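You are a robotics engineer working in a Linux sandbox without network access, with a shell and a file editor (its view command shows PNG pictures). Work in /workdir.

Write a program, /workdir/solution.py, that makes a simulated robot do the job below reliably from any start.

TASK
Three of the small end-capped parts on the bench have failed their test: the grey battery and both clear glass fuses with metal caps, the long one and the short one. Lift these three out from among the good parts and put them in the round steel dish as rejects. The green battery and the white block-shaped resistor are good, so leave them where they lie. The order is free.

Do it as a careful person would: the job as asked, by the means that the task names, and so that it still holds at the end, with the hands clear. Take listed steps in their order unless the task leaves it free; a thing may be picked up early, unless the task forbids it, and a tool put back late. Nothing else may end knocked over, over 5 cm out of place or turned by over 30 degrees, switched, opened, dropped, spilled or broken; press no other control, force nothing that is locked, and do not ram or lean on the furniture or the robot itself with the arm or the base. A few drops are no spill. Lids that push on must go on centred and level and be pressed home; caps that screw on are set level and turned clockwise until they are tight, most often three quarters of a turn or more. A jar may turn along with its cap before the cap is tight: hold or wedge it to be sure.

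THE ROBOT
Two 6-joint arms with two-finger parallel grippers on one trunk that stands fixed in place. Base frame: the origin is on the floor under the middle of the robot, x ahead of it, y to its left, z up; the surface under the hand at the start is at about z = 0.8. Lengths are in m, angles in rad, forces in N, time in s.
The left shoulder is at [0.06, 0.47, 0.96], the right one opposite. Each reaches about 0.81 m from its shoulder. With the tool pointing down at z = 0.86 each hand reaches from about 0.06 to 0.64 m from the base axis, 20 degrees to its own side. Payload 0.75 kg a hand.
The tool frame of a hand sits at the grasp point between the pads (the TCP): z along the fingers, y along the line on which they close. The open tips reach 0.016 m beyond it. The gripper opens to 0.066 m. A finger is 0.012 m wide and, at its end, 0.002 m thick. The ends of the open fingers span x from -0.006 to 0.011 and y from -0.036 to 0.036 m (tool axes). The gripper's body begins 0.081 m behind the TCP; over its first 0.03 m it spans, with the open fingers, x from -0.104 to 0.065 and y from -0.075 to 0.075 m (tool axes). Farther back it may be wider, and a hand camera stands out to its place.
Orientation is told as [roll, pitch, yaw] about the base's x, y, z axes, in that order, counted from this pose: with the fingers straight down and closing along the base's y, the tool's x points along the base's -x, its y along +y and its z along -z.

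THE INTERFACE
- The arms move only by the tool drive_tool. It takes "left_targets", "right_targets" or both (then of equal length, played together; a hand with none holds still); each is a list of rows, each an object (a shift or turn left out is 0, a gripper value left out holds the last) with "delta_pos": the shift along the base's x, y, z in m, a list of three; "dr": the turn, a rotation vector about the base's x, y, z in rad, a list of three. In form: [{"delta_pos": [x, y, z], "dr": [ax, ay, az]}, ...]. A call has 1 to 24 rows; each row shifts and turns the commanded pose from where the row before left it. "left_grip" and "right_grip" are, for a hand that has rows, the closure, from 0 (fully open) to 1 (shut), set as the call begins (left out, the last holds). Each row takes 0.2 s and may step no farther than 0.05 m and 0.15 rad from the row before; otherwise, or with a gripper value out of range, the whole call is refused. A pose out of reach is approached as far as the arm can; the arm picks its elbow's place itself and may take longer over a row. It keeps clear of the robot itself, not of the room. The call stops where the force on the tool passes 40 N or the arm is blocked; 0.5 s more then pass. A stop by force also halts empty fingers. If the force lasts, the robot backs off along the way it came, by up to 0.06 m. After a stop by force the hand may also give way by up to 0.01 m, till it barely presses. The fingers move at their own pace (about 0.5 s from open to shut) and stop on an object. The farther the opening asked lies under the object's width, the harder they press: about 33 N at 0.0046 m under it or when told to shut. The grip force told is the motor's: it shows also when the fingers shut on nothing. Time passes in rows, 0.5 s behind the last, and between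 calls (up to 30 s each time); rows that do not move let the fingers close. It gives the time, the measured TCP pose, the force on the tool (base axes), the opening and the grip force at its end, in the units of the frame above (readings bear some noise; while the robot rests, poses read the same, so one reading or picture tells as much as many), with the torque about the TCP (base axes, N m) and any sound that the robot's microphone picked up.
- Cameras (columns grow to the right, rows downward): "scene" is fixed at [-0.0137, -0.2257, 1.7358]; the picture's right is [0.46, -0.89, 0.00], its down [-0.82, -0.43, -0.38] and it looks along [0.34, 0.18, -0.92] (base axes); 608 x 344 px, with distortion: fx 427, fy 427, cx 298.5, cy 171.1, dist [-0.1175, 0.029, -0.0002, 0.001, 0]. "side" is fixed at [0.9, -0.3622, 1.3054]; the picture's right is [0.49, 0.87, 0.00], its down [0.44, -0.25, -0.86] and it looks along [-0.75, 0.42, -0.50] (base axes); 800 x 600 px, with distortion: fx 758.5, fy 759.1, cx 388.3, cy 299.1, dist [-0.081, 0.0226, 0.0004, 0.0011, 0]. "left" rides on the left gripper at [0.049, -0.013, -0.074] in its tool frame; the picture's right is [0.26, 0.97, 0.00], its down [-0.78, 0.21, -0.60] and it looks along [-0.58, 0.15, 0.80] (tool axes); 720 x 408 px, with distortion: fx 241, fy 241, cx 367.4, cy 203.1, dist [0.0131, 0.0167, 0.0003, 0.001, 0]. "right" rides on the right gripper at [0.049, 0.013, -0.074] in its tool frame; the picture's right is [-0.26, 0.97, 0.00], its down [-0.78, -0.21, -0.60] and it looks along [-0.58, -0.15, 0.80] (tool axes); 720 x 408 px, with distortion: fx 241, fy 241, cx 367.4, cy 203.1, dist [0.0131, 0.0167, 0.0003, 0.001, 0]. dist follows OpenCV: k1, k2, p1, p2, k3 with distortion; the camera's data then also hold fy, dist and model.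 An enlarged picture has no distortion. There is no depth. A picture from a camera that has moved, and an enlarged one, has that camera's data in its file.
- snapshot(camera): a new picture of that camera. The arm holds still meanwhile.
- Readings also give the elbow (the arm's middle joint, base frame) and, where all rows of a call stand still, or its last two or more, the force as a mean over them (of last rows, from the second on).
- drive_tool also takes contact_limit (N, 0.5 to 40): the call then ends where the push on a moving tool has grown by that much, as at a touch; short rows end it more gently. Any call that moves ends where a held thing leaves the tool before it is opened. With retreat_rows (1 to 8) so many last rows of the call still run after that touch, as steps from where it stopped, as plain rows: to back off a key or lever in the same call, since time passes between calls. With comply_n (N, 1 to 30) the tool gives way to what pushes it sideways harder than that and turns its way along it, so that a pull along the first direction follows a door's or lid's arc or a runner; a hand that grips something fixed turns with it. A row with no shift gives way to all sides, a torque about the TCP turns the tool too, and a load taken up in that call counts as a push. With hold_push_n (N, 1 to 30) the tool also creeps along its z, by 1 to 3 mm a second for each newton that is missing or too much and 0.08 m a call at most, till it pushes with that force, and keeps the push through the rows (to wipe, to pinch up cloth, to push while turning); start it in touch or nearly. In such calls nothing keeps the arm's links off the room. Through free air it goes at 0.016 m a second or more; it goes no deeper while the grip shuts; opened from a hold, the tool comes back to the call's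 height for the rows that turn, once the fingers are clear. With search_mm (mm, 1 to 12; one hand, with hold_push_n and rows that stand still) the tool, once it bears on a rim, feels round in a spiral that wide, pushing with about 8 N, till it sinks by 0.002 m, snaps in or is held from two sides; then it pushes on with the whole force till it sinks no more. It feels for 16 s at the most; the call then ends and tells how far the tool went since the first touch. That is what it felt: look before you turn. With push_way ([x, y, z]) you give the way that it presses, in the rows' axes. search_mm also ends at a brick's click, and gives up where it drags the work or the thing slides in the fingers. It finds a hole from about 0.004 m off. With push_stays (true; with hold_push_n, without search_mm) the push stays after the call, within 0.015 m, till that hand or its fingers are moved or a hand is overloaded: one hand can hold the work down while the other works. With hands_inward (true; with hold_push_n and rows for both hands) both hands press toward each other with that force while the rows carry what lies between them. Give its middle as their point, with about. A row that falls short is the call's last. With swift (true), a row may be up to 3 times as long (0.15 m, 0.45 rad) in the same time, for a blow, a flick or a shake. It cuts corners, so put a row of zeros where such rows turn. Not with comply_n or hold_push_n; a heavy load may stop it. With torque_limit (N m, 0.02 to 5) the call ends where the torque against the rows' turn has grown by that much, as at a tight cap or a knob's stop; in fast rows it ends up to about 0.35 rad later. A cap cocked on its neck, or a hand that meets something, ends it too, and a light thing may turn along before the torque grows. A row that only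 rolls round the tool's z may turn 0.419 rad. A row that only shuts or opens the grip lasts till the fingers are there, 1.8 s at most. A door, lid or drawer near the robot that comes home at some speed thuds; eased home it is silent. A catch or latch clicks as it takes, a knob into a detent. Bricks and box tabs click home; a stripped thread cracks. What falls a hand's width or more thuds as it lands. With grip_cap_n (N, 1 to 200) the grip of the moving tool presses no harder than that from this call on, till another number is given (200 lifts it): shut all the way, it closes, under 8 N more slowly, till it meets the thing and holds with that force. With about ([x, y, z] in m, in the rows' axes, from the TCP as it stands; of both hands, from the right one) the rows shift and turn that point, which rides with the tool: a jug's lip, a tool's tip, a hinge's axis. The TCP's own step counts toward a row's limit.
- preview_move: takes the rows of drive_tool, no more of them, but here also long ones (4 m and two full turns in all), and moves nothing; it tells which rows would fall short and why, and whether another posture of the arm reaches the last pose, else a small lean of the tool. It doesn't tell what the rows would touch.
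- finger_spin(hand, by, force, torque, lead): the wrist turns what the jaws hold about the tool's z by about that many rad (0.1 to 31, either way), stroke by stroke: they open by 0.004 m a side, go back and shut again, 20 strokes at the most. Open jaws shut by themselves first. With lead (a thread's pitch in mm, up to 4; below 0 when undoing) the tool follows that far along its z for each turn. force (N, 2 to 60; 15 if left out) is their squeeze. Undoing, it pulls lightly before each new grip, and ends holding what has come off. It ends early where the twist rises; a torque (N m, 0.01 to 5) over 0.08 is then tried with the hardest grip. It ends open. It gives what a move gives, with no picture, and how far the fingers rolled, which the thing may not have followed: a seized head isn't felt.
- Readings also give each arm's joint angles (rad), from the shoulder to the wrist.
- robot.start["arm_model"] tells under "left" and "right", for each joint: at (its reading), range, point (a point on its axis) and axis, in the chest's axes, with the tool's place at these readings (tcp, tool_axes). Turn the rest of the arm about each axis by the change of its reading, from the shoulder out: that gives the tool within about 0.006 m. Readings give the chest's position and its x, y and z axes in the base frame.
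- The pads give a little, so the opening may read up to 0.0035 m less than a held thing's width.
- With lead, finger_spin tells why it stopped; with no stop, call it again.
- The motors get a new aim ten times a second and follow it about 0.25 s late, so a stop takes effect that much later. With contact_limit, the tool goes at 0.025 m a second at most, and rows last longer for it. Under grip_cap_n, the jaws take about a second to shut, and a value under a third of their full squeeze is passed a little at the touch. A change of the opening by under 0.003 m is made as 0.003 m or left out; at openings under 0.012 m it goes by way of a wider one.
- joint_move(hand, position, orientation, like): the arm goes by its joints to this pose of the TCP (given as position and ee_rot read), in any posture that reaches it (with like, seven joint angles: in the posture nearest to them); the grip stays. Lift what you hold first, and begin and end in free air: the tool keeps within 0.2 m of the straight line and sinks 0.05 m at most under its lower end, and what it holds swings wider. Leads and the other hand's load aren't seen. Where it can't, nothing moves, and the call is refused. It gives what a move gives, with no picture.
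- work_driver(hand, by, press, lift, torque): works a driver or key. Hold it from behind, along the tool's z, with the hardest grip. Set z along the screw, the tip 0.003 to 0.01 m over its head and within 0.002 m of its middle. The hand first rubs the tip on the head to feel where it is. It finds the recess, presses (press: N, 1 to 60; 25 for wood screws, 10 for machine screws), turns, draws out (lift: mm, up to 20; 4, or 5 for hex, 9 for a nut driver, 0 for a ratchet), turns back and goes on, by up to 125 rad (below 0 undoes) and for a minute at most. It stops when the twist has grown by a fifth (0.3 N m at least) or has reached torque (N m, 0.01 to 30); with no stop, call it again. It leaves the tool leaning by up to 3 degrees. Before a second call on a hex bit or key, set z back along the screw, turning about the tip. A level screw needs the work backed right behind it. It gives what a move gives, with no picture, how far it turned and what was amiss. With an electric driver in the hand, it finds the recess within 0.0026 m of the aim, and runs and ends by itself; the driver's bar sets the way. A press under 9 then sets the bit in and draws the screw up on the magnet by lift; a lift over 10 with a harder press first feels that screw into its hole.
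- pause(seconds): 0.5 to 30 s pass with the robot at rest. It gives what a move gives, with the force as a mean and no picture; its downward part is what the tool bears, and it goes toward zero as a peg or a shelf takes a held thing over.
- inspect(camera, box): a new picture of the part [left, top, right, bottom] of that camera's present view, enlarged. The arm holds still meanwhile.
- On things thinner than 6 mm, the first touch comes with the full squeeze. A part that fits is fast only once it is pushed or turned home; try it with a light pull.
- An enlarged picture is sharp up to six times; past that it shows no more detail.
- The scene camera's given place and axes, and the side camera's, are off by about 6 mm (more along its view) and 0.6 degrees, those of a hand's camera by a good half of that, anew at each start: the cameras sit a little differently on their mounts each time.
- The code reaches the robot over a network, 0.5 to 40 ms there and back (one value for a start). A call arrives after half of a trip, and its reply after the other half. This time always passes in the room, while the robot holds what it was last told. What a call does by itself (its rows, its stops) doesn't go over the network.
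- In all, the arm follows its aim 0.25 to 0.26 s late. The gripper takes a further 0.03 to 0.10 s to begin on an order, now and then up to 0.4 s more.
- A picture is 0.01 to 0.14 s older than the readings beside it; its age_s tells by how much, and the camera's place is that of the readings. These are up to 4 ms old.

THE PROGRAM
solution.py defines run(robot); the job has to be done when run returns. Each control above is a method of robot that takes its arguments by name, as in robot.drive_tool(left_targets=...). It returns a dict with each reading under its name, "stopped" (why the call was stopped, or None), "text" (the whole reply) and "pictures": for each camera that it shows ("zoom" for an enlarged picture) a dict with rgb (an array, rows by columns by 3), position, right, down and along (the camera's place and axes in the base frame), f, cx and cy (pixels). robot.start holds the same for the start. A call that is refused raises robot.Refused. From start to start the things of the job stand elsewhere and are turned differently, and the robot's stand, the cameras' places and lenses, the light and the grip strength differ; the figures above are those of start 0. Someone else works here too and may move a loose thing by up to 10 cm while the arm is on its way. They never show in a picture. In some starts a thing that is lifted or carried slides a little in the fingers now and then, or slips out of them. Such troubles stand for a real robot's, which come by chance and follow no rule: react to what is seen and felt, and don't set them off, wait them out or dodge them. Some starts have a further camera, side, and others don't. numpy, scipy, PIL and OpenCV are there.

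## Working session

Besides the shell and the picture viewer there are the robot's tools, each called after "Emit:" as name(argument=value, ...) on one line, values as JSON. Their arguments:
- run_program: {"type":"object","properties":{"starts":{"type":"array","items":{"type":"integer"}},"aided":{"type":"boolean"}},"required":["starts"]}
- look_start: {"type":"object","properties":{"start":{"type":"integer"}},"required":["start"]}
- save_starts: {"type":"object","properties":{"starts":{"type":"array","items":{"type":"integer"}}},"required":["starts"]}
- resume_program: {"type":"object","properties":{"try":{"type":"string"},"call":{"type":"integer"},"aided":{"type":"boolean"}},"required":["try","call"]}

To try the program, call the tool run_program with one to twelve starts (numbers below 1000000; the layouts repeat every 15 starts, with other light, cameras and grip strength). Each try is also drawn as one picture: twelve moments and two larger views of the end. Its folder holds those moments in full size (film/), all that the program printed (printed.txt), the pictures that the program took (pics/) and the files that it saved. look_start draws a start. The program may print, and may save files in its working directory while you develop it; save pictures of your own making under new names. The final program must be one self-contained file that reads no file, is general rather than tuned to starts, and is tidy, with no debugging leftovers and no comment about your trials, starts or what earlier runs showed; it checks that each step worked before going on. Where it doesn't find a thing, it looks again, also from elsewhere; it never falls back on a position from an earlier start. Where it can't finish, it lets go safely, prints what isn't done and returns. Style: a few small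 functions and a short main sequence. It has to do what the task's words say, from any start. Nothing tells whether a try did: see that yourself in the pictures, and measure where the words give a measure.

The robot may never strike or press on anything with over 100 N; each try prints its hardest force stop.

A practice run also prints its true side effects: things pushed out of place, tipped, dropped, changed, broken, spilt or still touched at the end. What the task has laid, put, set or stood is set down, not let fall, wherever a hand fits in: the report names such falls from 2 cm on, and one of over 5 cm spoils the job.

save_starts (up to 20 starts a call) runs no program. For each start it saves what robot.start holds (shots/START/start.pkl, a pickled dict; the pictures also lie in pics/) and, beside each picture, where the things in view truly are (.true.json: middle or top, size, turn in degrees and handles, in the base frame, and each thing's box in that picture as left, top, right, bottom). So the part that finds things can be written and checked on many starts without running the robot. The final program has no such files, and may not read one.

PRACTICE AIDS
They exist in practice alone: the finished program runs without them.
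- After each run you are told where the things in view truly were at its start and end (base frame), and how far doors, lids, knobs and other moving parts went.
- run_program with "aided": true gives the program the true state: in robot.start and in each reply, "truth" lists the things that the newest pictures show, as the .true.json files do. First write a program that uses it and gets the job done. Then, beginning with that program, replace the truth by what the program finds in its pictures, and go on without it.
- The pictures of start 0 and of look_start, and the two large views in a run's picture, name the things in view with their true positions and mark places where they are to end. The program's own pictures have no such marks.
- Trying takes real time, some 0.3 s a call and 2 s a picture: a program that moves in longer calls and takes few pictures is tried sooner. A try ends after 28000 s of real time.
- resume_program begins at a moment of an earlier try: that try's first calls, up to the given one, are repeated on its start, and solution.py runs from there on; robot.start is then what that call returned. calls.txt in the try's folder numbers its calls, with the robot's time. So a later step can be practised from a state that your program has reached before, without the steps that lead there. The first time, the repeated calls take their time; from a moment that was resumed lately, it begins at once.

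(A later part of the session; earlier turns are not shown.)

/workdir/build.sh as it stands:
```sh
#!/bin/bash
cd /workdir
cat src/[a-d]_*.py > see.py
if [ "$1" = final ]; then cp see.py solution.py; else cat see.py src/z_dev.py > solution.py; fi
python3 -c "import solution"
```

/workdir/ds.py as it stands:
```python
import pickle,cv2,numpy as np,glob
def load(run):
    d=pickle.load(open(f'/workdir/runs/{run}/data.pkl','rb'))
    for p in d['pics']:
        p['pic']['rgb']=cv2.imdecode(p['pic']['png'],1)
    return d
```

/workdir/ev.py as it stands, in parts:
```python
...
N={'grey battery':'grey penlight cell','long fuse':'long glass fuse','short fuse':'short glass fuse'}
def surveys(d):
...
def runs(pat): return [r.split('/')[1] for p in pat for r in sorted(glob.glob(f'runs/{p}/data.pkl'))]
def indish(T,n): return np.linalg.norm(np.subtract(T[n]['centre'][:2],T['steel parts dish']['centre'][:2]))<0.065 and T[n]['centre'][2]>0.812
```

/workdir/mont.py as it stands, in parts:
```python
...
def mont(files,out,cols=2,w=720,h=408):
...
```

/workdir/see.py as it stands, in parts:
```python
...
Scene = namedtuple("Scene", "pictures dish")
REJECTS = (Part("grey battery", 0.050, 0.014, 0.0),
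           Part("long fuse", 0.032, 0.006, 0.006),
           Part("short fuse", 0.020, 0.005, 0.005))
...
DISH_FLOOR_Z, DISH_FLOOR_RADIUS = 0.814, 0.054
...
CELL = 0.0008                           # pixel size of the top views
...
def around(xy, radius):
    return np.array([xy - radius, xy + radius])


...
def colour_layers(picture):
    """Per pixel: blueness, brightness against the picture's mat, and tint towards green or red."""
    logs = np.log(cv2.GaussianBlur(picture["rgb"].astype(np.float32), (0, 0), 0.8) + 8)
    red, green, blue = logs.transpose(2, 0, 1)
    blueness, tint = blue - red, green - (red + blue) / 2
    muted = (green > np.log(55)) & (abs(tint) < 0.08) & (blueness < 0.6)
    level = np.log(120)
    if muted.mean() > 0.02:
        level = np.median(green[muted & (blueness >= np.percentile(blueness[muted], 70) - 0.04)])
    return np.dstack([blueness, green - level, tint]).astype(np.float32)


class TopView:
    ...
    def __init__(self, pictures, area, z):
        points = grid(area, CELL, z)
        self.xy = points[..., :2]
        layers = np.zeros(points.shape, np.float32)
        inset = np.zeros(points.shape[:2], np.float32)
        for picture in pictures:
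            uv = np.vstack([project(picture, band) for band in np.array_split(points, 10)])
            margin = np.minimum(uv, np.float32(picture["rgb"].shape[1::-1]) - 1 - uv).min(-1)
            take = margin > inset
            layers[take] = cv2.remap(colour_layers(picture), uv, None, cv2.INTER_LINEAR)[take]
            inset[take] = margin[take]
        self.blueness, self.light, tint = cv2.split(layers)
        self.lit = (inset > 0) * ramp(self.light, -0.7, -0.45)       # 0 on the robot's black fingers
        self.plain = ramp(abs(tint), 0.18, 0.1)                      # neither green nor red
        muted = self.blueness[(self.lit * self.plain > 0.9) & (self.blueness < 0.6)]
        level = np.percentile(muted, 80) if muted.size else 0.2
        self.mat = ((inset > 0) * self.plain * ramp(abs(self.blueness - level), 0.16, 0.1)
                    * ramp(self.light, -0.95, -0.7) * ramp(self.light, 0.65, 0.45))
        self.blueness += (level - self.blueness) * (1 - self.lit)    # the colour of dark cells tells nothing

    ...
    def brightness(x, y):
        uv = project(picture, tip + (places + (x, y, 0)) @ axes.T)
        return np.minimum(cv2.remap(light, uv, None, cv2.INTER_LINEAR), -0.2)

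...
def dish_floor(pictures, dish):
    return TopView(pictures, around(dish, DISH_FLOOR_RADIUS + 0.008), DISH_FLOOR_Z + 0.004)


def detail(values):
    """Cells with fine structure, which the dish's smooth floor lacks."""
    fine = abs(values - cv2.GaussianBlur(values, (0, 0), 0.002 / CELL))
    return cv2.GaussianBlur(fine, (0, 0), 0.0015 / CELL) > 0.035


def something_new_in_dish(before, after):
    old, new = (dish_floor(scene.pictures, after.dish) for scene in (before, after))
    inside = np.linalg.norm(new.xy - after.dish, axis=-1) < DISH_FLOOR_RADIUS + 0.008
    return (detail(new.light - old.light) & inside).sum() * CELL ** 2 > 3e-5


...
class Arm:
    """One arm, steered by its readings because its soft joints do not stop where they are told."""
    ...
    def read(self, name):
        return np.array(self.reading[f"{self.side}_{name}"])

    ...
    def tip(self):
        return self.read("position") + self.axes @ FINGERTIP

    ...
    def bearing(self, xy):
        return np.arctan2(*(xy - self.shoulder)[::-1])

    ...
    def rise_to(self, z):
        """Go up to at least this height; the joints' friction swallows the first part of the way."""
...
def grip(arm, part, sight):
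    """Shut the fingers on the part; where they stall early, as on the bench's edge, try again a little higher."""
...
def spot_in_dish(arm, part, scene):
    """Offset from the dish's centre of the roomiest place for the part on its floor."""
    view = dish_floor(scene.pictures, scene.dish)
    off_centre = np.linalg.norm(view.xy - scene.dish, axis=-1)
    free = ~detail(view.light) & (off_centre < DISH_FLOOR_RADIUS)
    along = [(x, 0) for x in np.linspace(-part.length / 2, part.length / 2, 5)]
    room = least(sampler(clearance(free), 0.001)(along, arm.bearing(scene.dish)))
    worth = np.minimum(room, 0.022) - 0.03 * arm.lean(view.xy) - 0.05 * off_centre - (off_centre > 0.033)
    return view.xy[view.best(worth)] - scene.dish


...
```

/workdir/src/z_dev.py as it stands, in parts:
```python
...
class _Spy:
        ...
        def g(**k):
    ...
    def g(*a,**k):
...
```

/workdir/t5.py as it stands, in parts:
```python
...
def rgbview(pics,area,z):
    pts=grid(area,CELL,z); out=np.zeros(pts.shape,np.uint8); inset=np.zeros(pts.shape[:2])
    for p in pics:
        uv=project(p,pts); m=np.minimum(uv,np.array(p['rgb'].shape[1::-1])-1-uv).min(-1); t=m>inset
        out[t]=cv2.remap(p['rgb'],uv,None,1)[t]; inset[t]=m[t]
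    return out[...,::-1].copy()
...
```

```bash
cd /workdir; cat ev.py | head -30; cat t5.py | head -20; cat mont.py
```

```text
# survey evaluation over all runs
from ds import *; from see import *; import sys,glob,os,copy
N={'grey battery':'grey penlight cell','long fuse':'long glass fuse','short fuse':'short glass fuse'}
def surveys(d):
    out=[]; cur=None
    for p in d['pics']:
        if p['tag'].endswith('close_ups') or p['tag']=='tile':
            if not p['zoom']: cur=None; continue
            if cur is None: cur=[]; out.append(cur)
            cur.append(p)
        else: cur=None
    return out
def runs(pat): return [r.split('/')[1] for p in pat for r in sorted(glob.glob(f'runs/{p}/data.pkl'))]
def indish(T,n): return np.linalg.norm(np.subtract(T[n]['centre'][:2],T['steel parts dish']['centre'][:2]))<0.065 and T[n]['centre'][2]>0.812
from ds import *; from mont import mont; from see import *
def rgbview(pics,area,z):
    pts=grid(area,CELL,z); out=np.zeros(pts.shape,np.uint8); inset=np.zeros(pts.shape[:2])
    for p in pics:
        uv=project(p,pts); m=np.minimum(uv,np.array(p['rgb'].shape[1::-1])-1-uv).min(-1); t=m>inset
        out[t]=cv2.remap(p['rgb'],uv,None,1)[t]; inset[t]=m[t]
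    return out[...,::-1].copy()
g=lambda x:cv2.cvtColor((np.clip(x,0,1)*255).astype(np.uint8),cv2.COLOR_GRAY2BGR)
if __name__=='__main__':
    d=load('004_start3'); P=d['pics']; ims=[]
    S=[p for p in P if p['tag']=='survey/close_ups' and p['zoom']]; S=[p['pic'] for p in S if p['t']==S[0]['t']]
    H=[p for p in P if 'sight_from_hand' in p['tag']][:4]
    c=np.array([0.265,-0.04]); A=around(c,0.07); part=REJECTS[0]
    for pics in [S]+[[h['pic']] for h in H]:
        v=TopView(pics,A,0.807); contrast=hollows(v.blueness,part.width+0.012); shine=hollows(-v.light,0.005)
        like=ramp(contrast+0.1*shine,0.035,0.1)*ramp(v.light-shine,0.6,0.45)*v.lit*v.plain
        print(find_part(v,part))
        ims+=[rgbview(pics,A,0.807),g(v.mat),g(like),g(v.light/2+0.6),g(v.blueness+0.3)]
    mont(ims,'v/m.png',5,240,240)
import sys,cv2,numpy as np
def mont(files,out,cols=2,w=720,h=408):
    ims=[]
    for f in files:
        im=cv2.imread(f) if isinstance(f,str) else f
        s=min(w/im.shape[1],h/im.shape[0]); im=cv2.resize(im,None,fx=s,fy=s,interpolation=cv2.INTER_AREA if s<1 else cv2.INTER_CUBIC)
        c=np.zeros((h,w,3),np.uint8); c[:im.shape[0],:im.shape[1]]=im[:h,:w]
        if isinstance(f,str): cv2.putText(c,'/'.join(f.split('/')[-3:]).replace('pics/',''),(4,14),0,0.45,(0,255,255),1)
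        ims.append(c)
    while len(ims)%cols: ims.append(np.zeros((h,w,3),np.uint8))
    cv2.imwrite(out,np.vstack([np.hstack(ims[i:i+cols]) for i in range(0,len(ims),cols)]))
if __name__=='__main__':
    mont(sys.argv[4:],sys.argv[1],int(sys.argv[2]),int(sys.argv[3]),int(int(sys.argv[3])*408/720))
```

```bash
cd /workdir; cat > t26.py <<'E'
# gap between the chosen spot and what already lies in the dish, over logged runs
from ev import *; from mont import mont; from t5 import rgbview,g
import see
ims=[]; rows=[]
L={'grey battery':0.05,'long fuse':0.032,'short fuse':0.02}; W={'grey battery':0.014,'long fuse':0.006,'short fuse':0.005}
class FakeArm(see.Arm):
    def __init__(s,y): s.shoulder=np.array([0.06,y]); s.shoulder_z=0.96
def seg(c,yaw,l): return np.array(c[:2])+np.linspace(-l/2,l/2,11)[:,None]*[np.cos(yaw),np.sin(yaw)]
for run in runs(sys.argv[1:]):
    d=load(run); S=surveys(d)
    for e in d['ev']:
        if e['f']!='spot_in_dish': continue
        s=[x for x in S if x[0]['t']<=e['t']][-1]; T=s[0]['truth']
        if not T: continue
        inside=[n for n in N if indish(T,N[n])]
        if not inside: continue
        pics=[p['pic'] for p in s]
        de=[x for x in d['ev'] if x['f']=='find_dish' and x['stack'][-2]=='survey' and x['t']<=e['t']][-1]; dish=np.array(de['res'][0])
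        part=[p for p in REJECTS if p.name==e['part'][0]][0]; arm=FakeArm(0.47*np.sign(e['tip'][1]))
        off=spot_in_dish(arm,part,Scene(pics,dish)); c=np.array(T['steel parts dish']['centre'][:2])
        mine=seg(c+off,arm.bearing(c),part.length)
        gap=min(np.linalg.norm(mine[:,None]-seg(T[N[n]]['centre'],np.radians(T[N[n]]['yaw']),L[n])[None],axis=-1).min()-W[n]/2 for n in inside)
        v=dish_floor(pics,dish); im=rgbview(pics,around(dish,DISH_FLOOR_RADIUS+0.008),DISH_FLOOR_Z+0.004)
        ij=(off+DISH_FLOOR_RADIUS+0.008)/CELL; cv2.circle(im,(int(ij[1]),int(ij[0])),4,(0,0,255),1)
        rows.append((gap,run,part.name,np.round(off,3).tolist(),im,g(detail(v.light)*1.0)))
rows.sort(key=lambda r:r[0])
print(np.round([r[0]*1e3 for r in rows]).astype(int).tolist())
for r in rows[:8]: print(round(r[0]*1e3),*r[1:4]); ims+=r[4:]
mont(ims,'v/m.png',8,180,180)
E
python3 t26.py '007*' '008*' '015*' '016*'
```

```text
[9, 10, 12, 12, 13, 15, 16, 16, 16, 16, 16, 16, 17, 17, 17, 17, 17, 17, 18, 18, 19, 19, 19, 19, 20, 21, 23, 24, 25, 26, 27, 27, 27, 27, 27, 31, 31, 33, 35, 35, 38, 39, 40, 41, 42, 42, 43, 45, 45, 47, 48, 48, 48, 48, 49, 51]
9 016_start573 long fuse [0.023, 0.017]
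10 015_start123 short fuse [0.027, 0.004]
12 016_start123 short fuse [0.023, 0.008]
12 008_start27 long fuse [-0.004, 0.026]
13 007_start21 long fuse [-0.013, -0.024]
15 007_start12 long fuse [-0.002, 0.025]
16 016_start513 short fuse [0.02, 0.023]
16 008_start35 short fuse [-0.024, -0.008]
```

View /workdir/v/m.png

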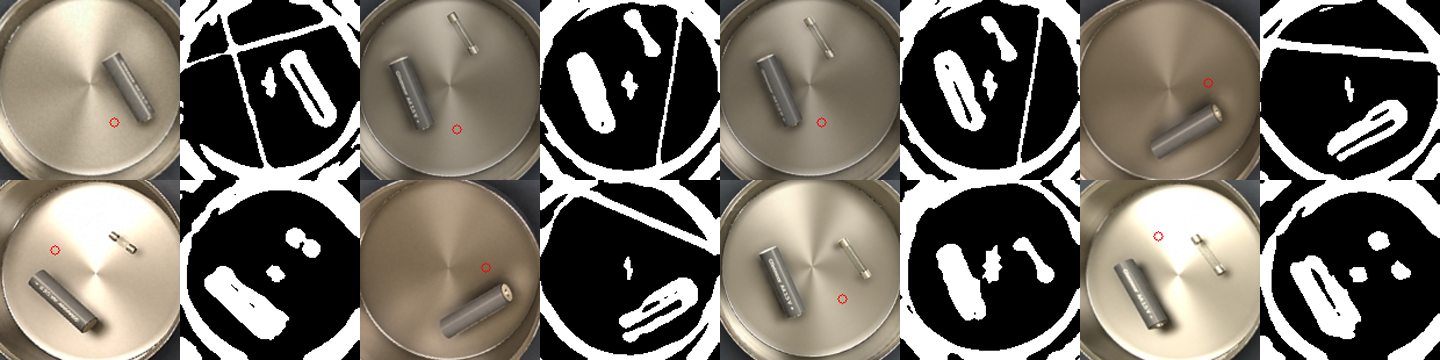

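```bash
cd /workdir; python3 - <<'E'
p='src/b_see.py'; s=open(p).read()
s=s.replace('''"""Per pixel: blueness, brightness against the picture's mat, and tint towards green or red."""''','''"""Per pixel: blueness, brightness against the picture's mat, tint towards green or red, and raw brightness."""''')
s=s.replace("np.dstack([blueness, green - level, tint])","np.dstack([blueness, green - level, tint, green])")
s=s.replace("layers = np.zeros(points.shape, np.float32)","layers = np.zeros((*points.shape[:2], 4), np.float32)")
s=s.replace("self.blueness, self.light, tint = cv2.split(layers)","self.blueness, self.light, tint, self.raw = cv2.split(layers)")
s=s.replace("detail(new.light - old.light)","detail(new.raw - old.raw)")
open(p,'w').write(s)
p='src/d_job.py'; s=open(p).read()
s=s.replace("~detail(view.light)","~detail(view.raw)")
open(p,'w').write(s)
E
./build.sh; awk 'length>120{print FILENAME": "FNR": "length}' see.py; sed -i 's/detail(v.light)/detail(v.raw)/' t26.py; python3 t26.py '007*' '008*' '015*' '016*'
cat > t27.py <<'E'
# area that something_new_in_dish sees, against the truth
from ev import *
yes,no=[],[]
for run in runs(sys.argv[1:]):
    d=load(run); S=surveys(d)
    for a,b in zip(S,S[1:]):
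        if not a[0]['truth']: continue
        de=[x for x in d['ev'] if x['f']=='find_dish' and x['stack'][-2]=='survey' and x['t']<=b[0]['t']+0.01][-1]; dish=np.array(de['res'][0])
        old,new=(dish_floor([p['pic'] for p in s],dish) for s in (a,b))
        inside=np.linalg.norm(new.xy-dish,axis=-1)<DISH_FLOOR_RADIUS+0.008
        area=(detail(new.raw-old.raw)&inside).sum()*CELL**2*1e6
        k=[sum(indish(s[0]['truth'],N[n]) for n in N) for s in (a,b)]
        (yes if k[1]>k[0] else no).append(round(area))
print('new',sorted(yes)); print('nothing',sorted(no))
E
python3 t27.py '007*' '008*' '015*' '016*'
```

```text
[13, 16, 16, 16, 16, 16, 16, 16, 16, 17, 17, 17, 17, 17, 18, 18, 19, 19, 19, 19, 20, 21, 21, 23, 24, 25, 26, 27, 27, 27, 27, 27, 31, 33, 38, 39, 39, 40, 40, 41, 41, 42, 43, 43, 44, 45, 45, 46, 48, 48, 48, 48, 49, 50, 51, 54]
13 007_start21 long fuse [-0.013, -0.024]
16 016_start513 short fuse [0.02, 0.023]
16 016_start123 short fuse [0.006, 0.028]
16 015_start123 short fuse [0.004, 0.028]
16 008_start35 short fuse [-0.024, -0.008]
16 007_start24 short fuse [-0.012, 0.028]
16 015_start511 short fuse [-0.016, 0.025]
16 015_start533 short fuse [-0.014, 0.027]
new [138, 145, 165, 174, 204, 205, 208, 222, 225, 233, 243, 249, 252, 252, 255, 257, 262, 264, 272, 277, 280, 291, 309, 318, 323, 346, 374, 375, 378, 414, 434, 468, 513, 518, 660, 673, 785, 852, 904, 911, 968, 1021, 1032, 1032, 1194, 1212, 1240, 1250, 1283, 1292, 1296, 1309, 1321, 1330, 1332, 1340, 1347, 1372, 1414, 1450, 1471, 1545, 1561, 1641, 1690, 1846, 1894, 1896, 2157, 2218, 2272, 2288, 2647, 2649, 2770, 2851, 2916, 2937, 2989, 3046, 3349]
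nothing [0, 0, 0, 0, 0, 0, 0, 0, 0, 0, 0, 0, 0, 0, 0, 0, 0, 0, 0, 8]
```

View /workdir/v/m.png

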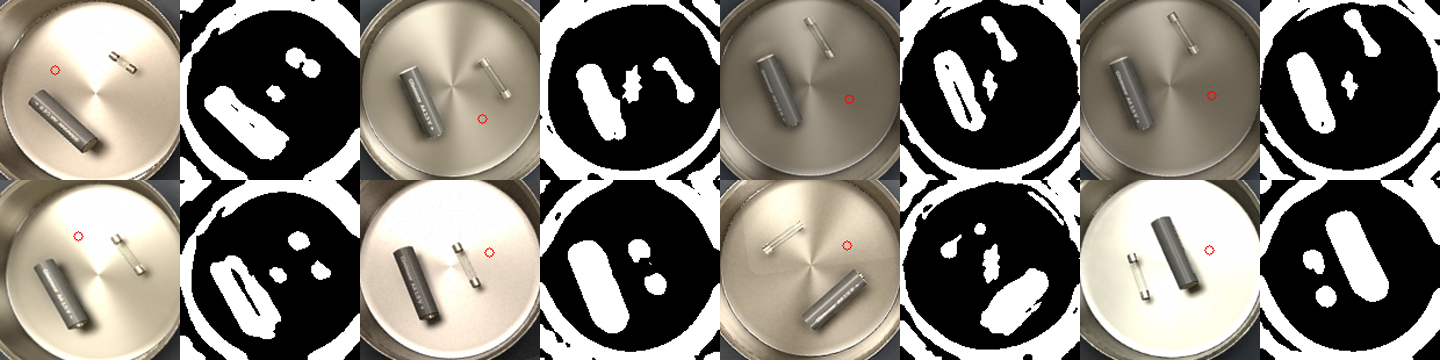

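```bash
cd /workdir; cp see.py solution.py; cat >> solution.py <<'E'


def run(robot):
    arm = Arm.__new__(Arm)
    arm.robot, arm.side, arm.load = robot, "right", None
    arm.shoulder, arm.shoulder_z = np.array([0.06, -0.47]), 0.96
    arm.drive()
    plain = arm.drive
    def drive(*a, **k):
        plain(*a, **k); print(a, k, arm.tip.round(4), arm.read("opening"), arm.read("wrist_force"))
    arm.drive = drive
    print("start", arm.tip.round(4))
    grip(arm, REJECTS[0], None)
    arm.rise_to(0.83)
E
```

```text
(no output)
```

Emit:
resume_program(try="015_start123", call=44, aided=true)

```text
start 123: the program ran to its end; ended at 51 s after 11 calls; force stops 0; side effects: cell grey is still touched; picture: runs/017_start123/film.png
truly, at the start (base frame, m): grey penlight cell middle [0.262, -0.041, 0.807], turned 72.0 degrees; steel parts dish middle [0.35, -0.339, 0.821], turned -102.0 degrees; long glass fuse middle [0.387, -0.233, 0.803], turned -3.0 degrees; short glass fuse middle [0.372, -0.185, 0.803], turned 137.0 degrees; green penlight cell middle [0.494, -0.18, 0.807], turned 73.0 degrees; cement power resistor middle [0.37, 0.029, 0.804], turned -131.0 degrees; calculator clear key middle [0.541, -0.09, 0.816], slid to -0.0 (shut 0.0, open 0.002); calculator zero key middle [0.541, -0.113, 0.816], slid to -0.0 (shut 0.0, open 0.002); calculator equals key middle [0.541, -0.136, 0.816], slid to -0.0 (shut 0.0, open 0.002); calculator one key middle [0.564, -0.09, 0.816], slid to -0.0 (shut 0.0, open 0.002); red meter lead plug middle [0.606, -0.363, 0.84], turned -90.0 degrees; calculator plus key middle [0.541, -0.159, 0.816], slid to -0.0 (shut 0.0, open 0.002); calculator two key middle [0.564, -0.113, 0.816], slid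 to -0.0 (shut 0.0, open 0.002); black meter lead plug middle [0.606, -0.337, 0.84], turned -90.0 degrees; calculator three key middle [0.564, -0.136, 0.816], slid to -0.0 (shut 0.0, open 0.002); calculator four key middle [0.586, -0.09, 0.816], slid to -0.0 (shut 0.0, open 0.002)
truly, at the end (base frame, m): grey penlight cell middle [0.261, -0.039, 0.834], turned 74.0 degrees; steel parts dish middle [0.35, -0.339, 0.821], turned -102.0 degrees; long glass fuse middle [0.387, -0.233, 0.803], turned -3.0 degrees; short glass fuse middle [0.372, -0.185, 0.803], turned 137.0 degrees; green penlight cell middle [0.494, -0.18, 0.807], turned 73.0 degrees; cement power resistor middle [0.37, 0.029, 0.804], turned -131.0 degrees; calculator clear key middle [0.541, -0.09, 0.816], slid to -0.0 (shut 0.0, open 0.002); calculator zero key middle [0.541, -0.113, 0.816], slid to -0.0 (shut 0.0, open 0.002); calculator equals key middle [0.541, -0.136, 0.816], slid to -0.0 (shut 0.0, open 0.002); calculator plus key middle [0.541, -0.159, 0.816], slid to -0.0 (shut 0.0, open 0.002); calculator one key middle [0.564, -0.09, 0.816], slid to -0.0 (shut 0.0, open 0.002); calculator two key middle [0.564, -0.113, 0.816], slid to -0.0 (shut 0.0, open 0.002); calculator three key middle [0.564, -0.136, 0.816], slid to -0.0 (shut 0.0, open 0.002); calculator minus key middle [0.564, -0.159, 0.816], slid to -0.0 (shut 0.0, open 0.002); calculator four key middle [0.586, -0.09, 0.816], slid to -0.0 (shut 0.0, open 0.002); calculator five key middle [0.586, -0.113, 0.816], slid to -0.0 (shut 0.0, open 0.002)
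truly, parts that move: calculator clear key slides from 0 (shut) to 2 (open) mm: -0 at the start, -0 to -0 on the way, -0 at the end; calculator zero key slides from 0 (shut) to 2 (open) mm: -0 at the start, -0 to -0 on the way, -0 at the end; calculator equals key slides from 0 (shut) to 2 (open) mm: -0 at the start, -0 to -0 on the way, -0 at the end; calculator one key slides from 0 (shut) to 2 (open) mm: -0 at the start, -0 to -0 on the way, -0 at the end; calculator plus key slides from 0 (shut) to 2 (open) mm: -0 at the start, -0 to -0 on the way, -0 at the end; calculator two key slides from 0 (shut) to 2 (open) mm: -0 at the start, -0 to -0 on the way, -0 at the end; calculator three key slides from 0 (shut) to 2 (open) mm: -0 at the start, -0 to -0 on the way, -0 at the end; calculator four key slides from 0 (shut) to 2 (open) mm: -0 at the start, -0 to -0 on the way, -0 at the end
start [ 0.2588 -0.04    0.8032]
() {'right_grip': 1.0, 'grip_cap_n': 18} [ 0.2558 -0.039   0.8031] 0.0242 [-1.   3.   5.8]
() {} [ 0.2558 -0.039   0.8032] 0.0242 [-2.1 -0.6  4.9]
() {'right_grip': 0.5151515151515151, 'grip_cap_n': 18} [ 0.257  -0.0394  0.8036] 0.0321 [-5.2 -8.4  1.9]
((0, 0, 0.003),) {} [ 0.2569 -0.04    0.8036] 0.0321 [-5. -8.  0.]
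((0, 0, 0.003),) {} [ 0.2562 -0.0412  0.8038] 0.0321 [ -5.1 -10.   -2. ]
((0, 0, 0.003),) {} [ 0.2562 -0.041   0.8054] 0.0321 [-4.8 -8.5 -3.3]
() {'right_grip': 1.0, 'grip_cap_n': 18} [ 0.2567 -0.0406  0.8056] 0.013 [ 1.1  4.2 -0.8]
() {} [ 0.2568 -0.0405  0.8056] 0.013 [0.5 3.6 0.4]
(array([0.        , 0.        , 0.02640378]), array([0., 0., 0.]), 0.06) {} [ 0.2561 -0.0433  0.8204] 0.013 [ 0.7  0.  -7.6]
(array([0.0005    , 0.0025    , 0.01170378]), array([ 0.01909544, -0.0092387 ,  0.00010048]), 0.06) {} [ 0.2575 -0.0406  0.8323] 0.013 [ 0.  -0.2 -9.5]
```

```bash
cd /workdir; ./build.sh final; cp solution.py final_v2.py; grep -n "development\|_log\|pickle\|open(" solution.py; diff final_v1.py solution.py
```

```text
6a7
> from contextlib import suppress
36c37
< MAX_LEAN = np.radians(27)
---
> MAX_LEAN, STRETCHED_ELBOW = np.radians(27), 0.55
108c109
<     """Per pixel: blueness, brightness against the picture's mat, and tint towards green or red."""
---
>     """Per pixel: blueness, brightness against the picture's mat, tint towards green or red, and raw brightness."""
116c117
<     return np.dstack([blueness, green - level, tint]).astype(np.float32)
---
>     return np.dstack([blueness, green - level, tint, green]).astype(np.float32)
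125c126
<         layers = np.zeros(points.shape, np.float32)
---
>         layers = np.zeros((*points.shape[:2], 4), np.float32)
133c134
<         self.blueness, self.light, tint = cv2.split(layers)
---
>         self.blueness, self.light, tint, self.raw = cv2.split(layers)
279c280
<     return (detail(new.light - old.light) & inside).sum() * CELL ** 2 > 3e-5
---
>     return (detail(new.raw - old.raw) & inside).sum() * CELL ** 2 > 3e-5
393a395,409
>     def lift_slightly(self):
>         height = self.tip[2]
>         for _ in range(5):
>             if self.tip[2] < height + 0.001:
>                 self.drive((0, 0, 0.003))
> 
>     def bend_elbow(self):
>         """Draw the hand in by the joints: from full stretch, a straight move can fold the elbow the wrong way."""
>         self.rise_to(HOVER_Z)
>         xy = self.tip[:2] + 0.15 * (self.shoulder - self.tip[:2])
>         like = self.read("joint angles") + (0, -0.5, 0, 1.0, 0, -0.4, 0)
>         with suppress(self.robot.Refused):
>             self.reading = self.robot.joint_move(hand=self.side, position=[*xy.tolist(), PARK_Z], like=like.tolist(),
>                                                  orientation=[0, 0, float(self.read("ee_rot")[2])])
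> 
396a413,414
>         if self.read("joint angles")[3] < STRETCHED_ELBOW:
>             self.bend_elbow()
442a461,477
> def grip(arm, part, sight):
>     """Shut the fingers on the part; where they stall early, as on the bench's edge, try again a little higher."""
>     for _ in range(3):
>         arm.load = part, sight
>         arm.open_to(0.0)
>         arm.drive()
>         excess = arm.read("opening") - part.width
>         if arm.holding and abs(excess) < 0.004:
>             return
>         arm.open_to(part.width + 0.018)
>         arm.load = None
>         if excess < 0:
>             break
>         arm.lift_slightly()
>     raise Mishap(f"the fingers missed the {part.name}")
> 
> 
451,457c486
<     arm.load = part, sight
<     arm.open_to(0.0)
<     arm.drive()
<     if not arm.holding or abs(arm.read("opening") - part.width) > 0.004:
<         arm.open_to(part.width + 0.018)
<         arm.load = None
<         raise Mishap(f"the fingers missed the {part.name}")
---
>     grip(arm, part, sight)
516c545
<     free = ~detail(view.light) & (off_centre < DISH_FLOOR_RADIUS)
---
>     free = ~detail(view.raw) & (off_centre < DISH_FLOOR_RADIUS)
```

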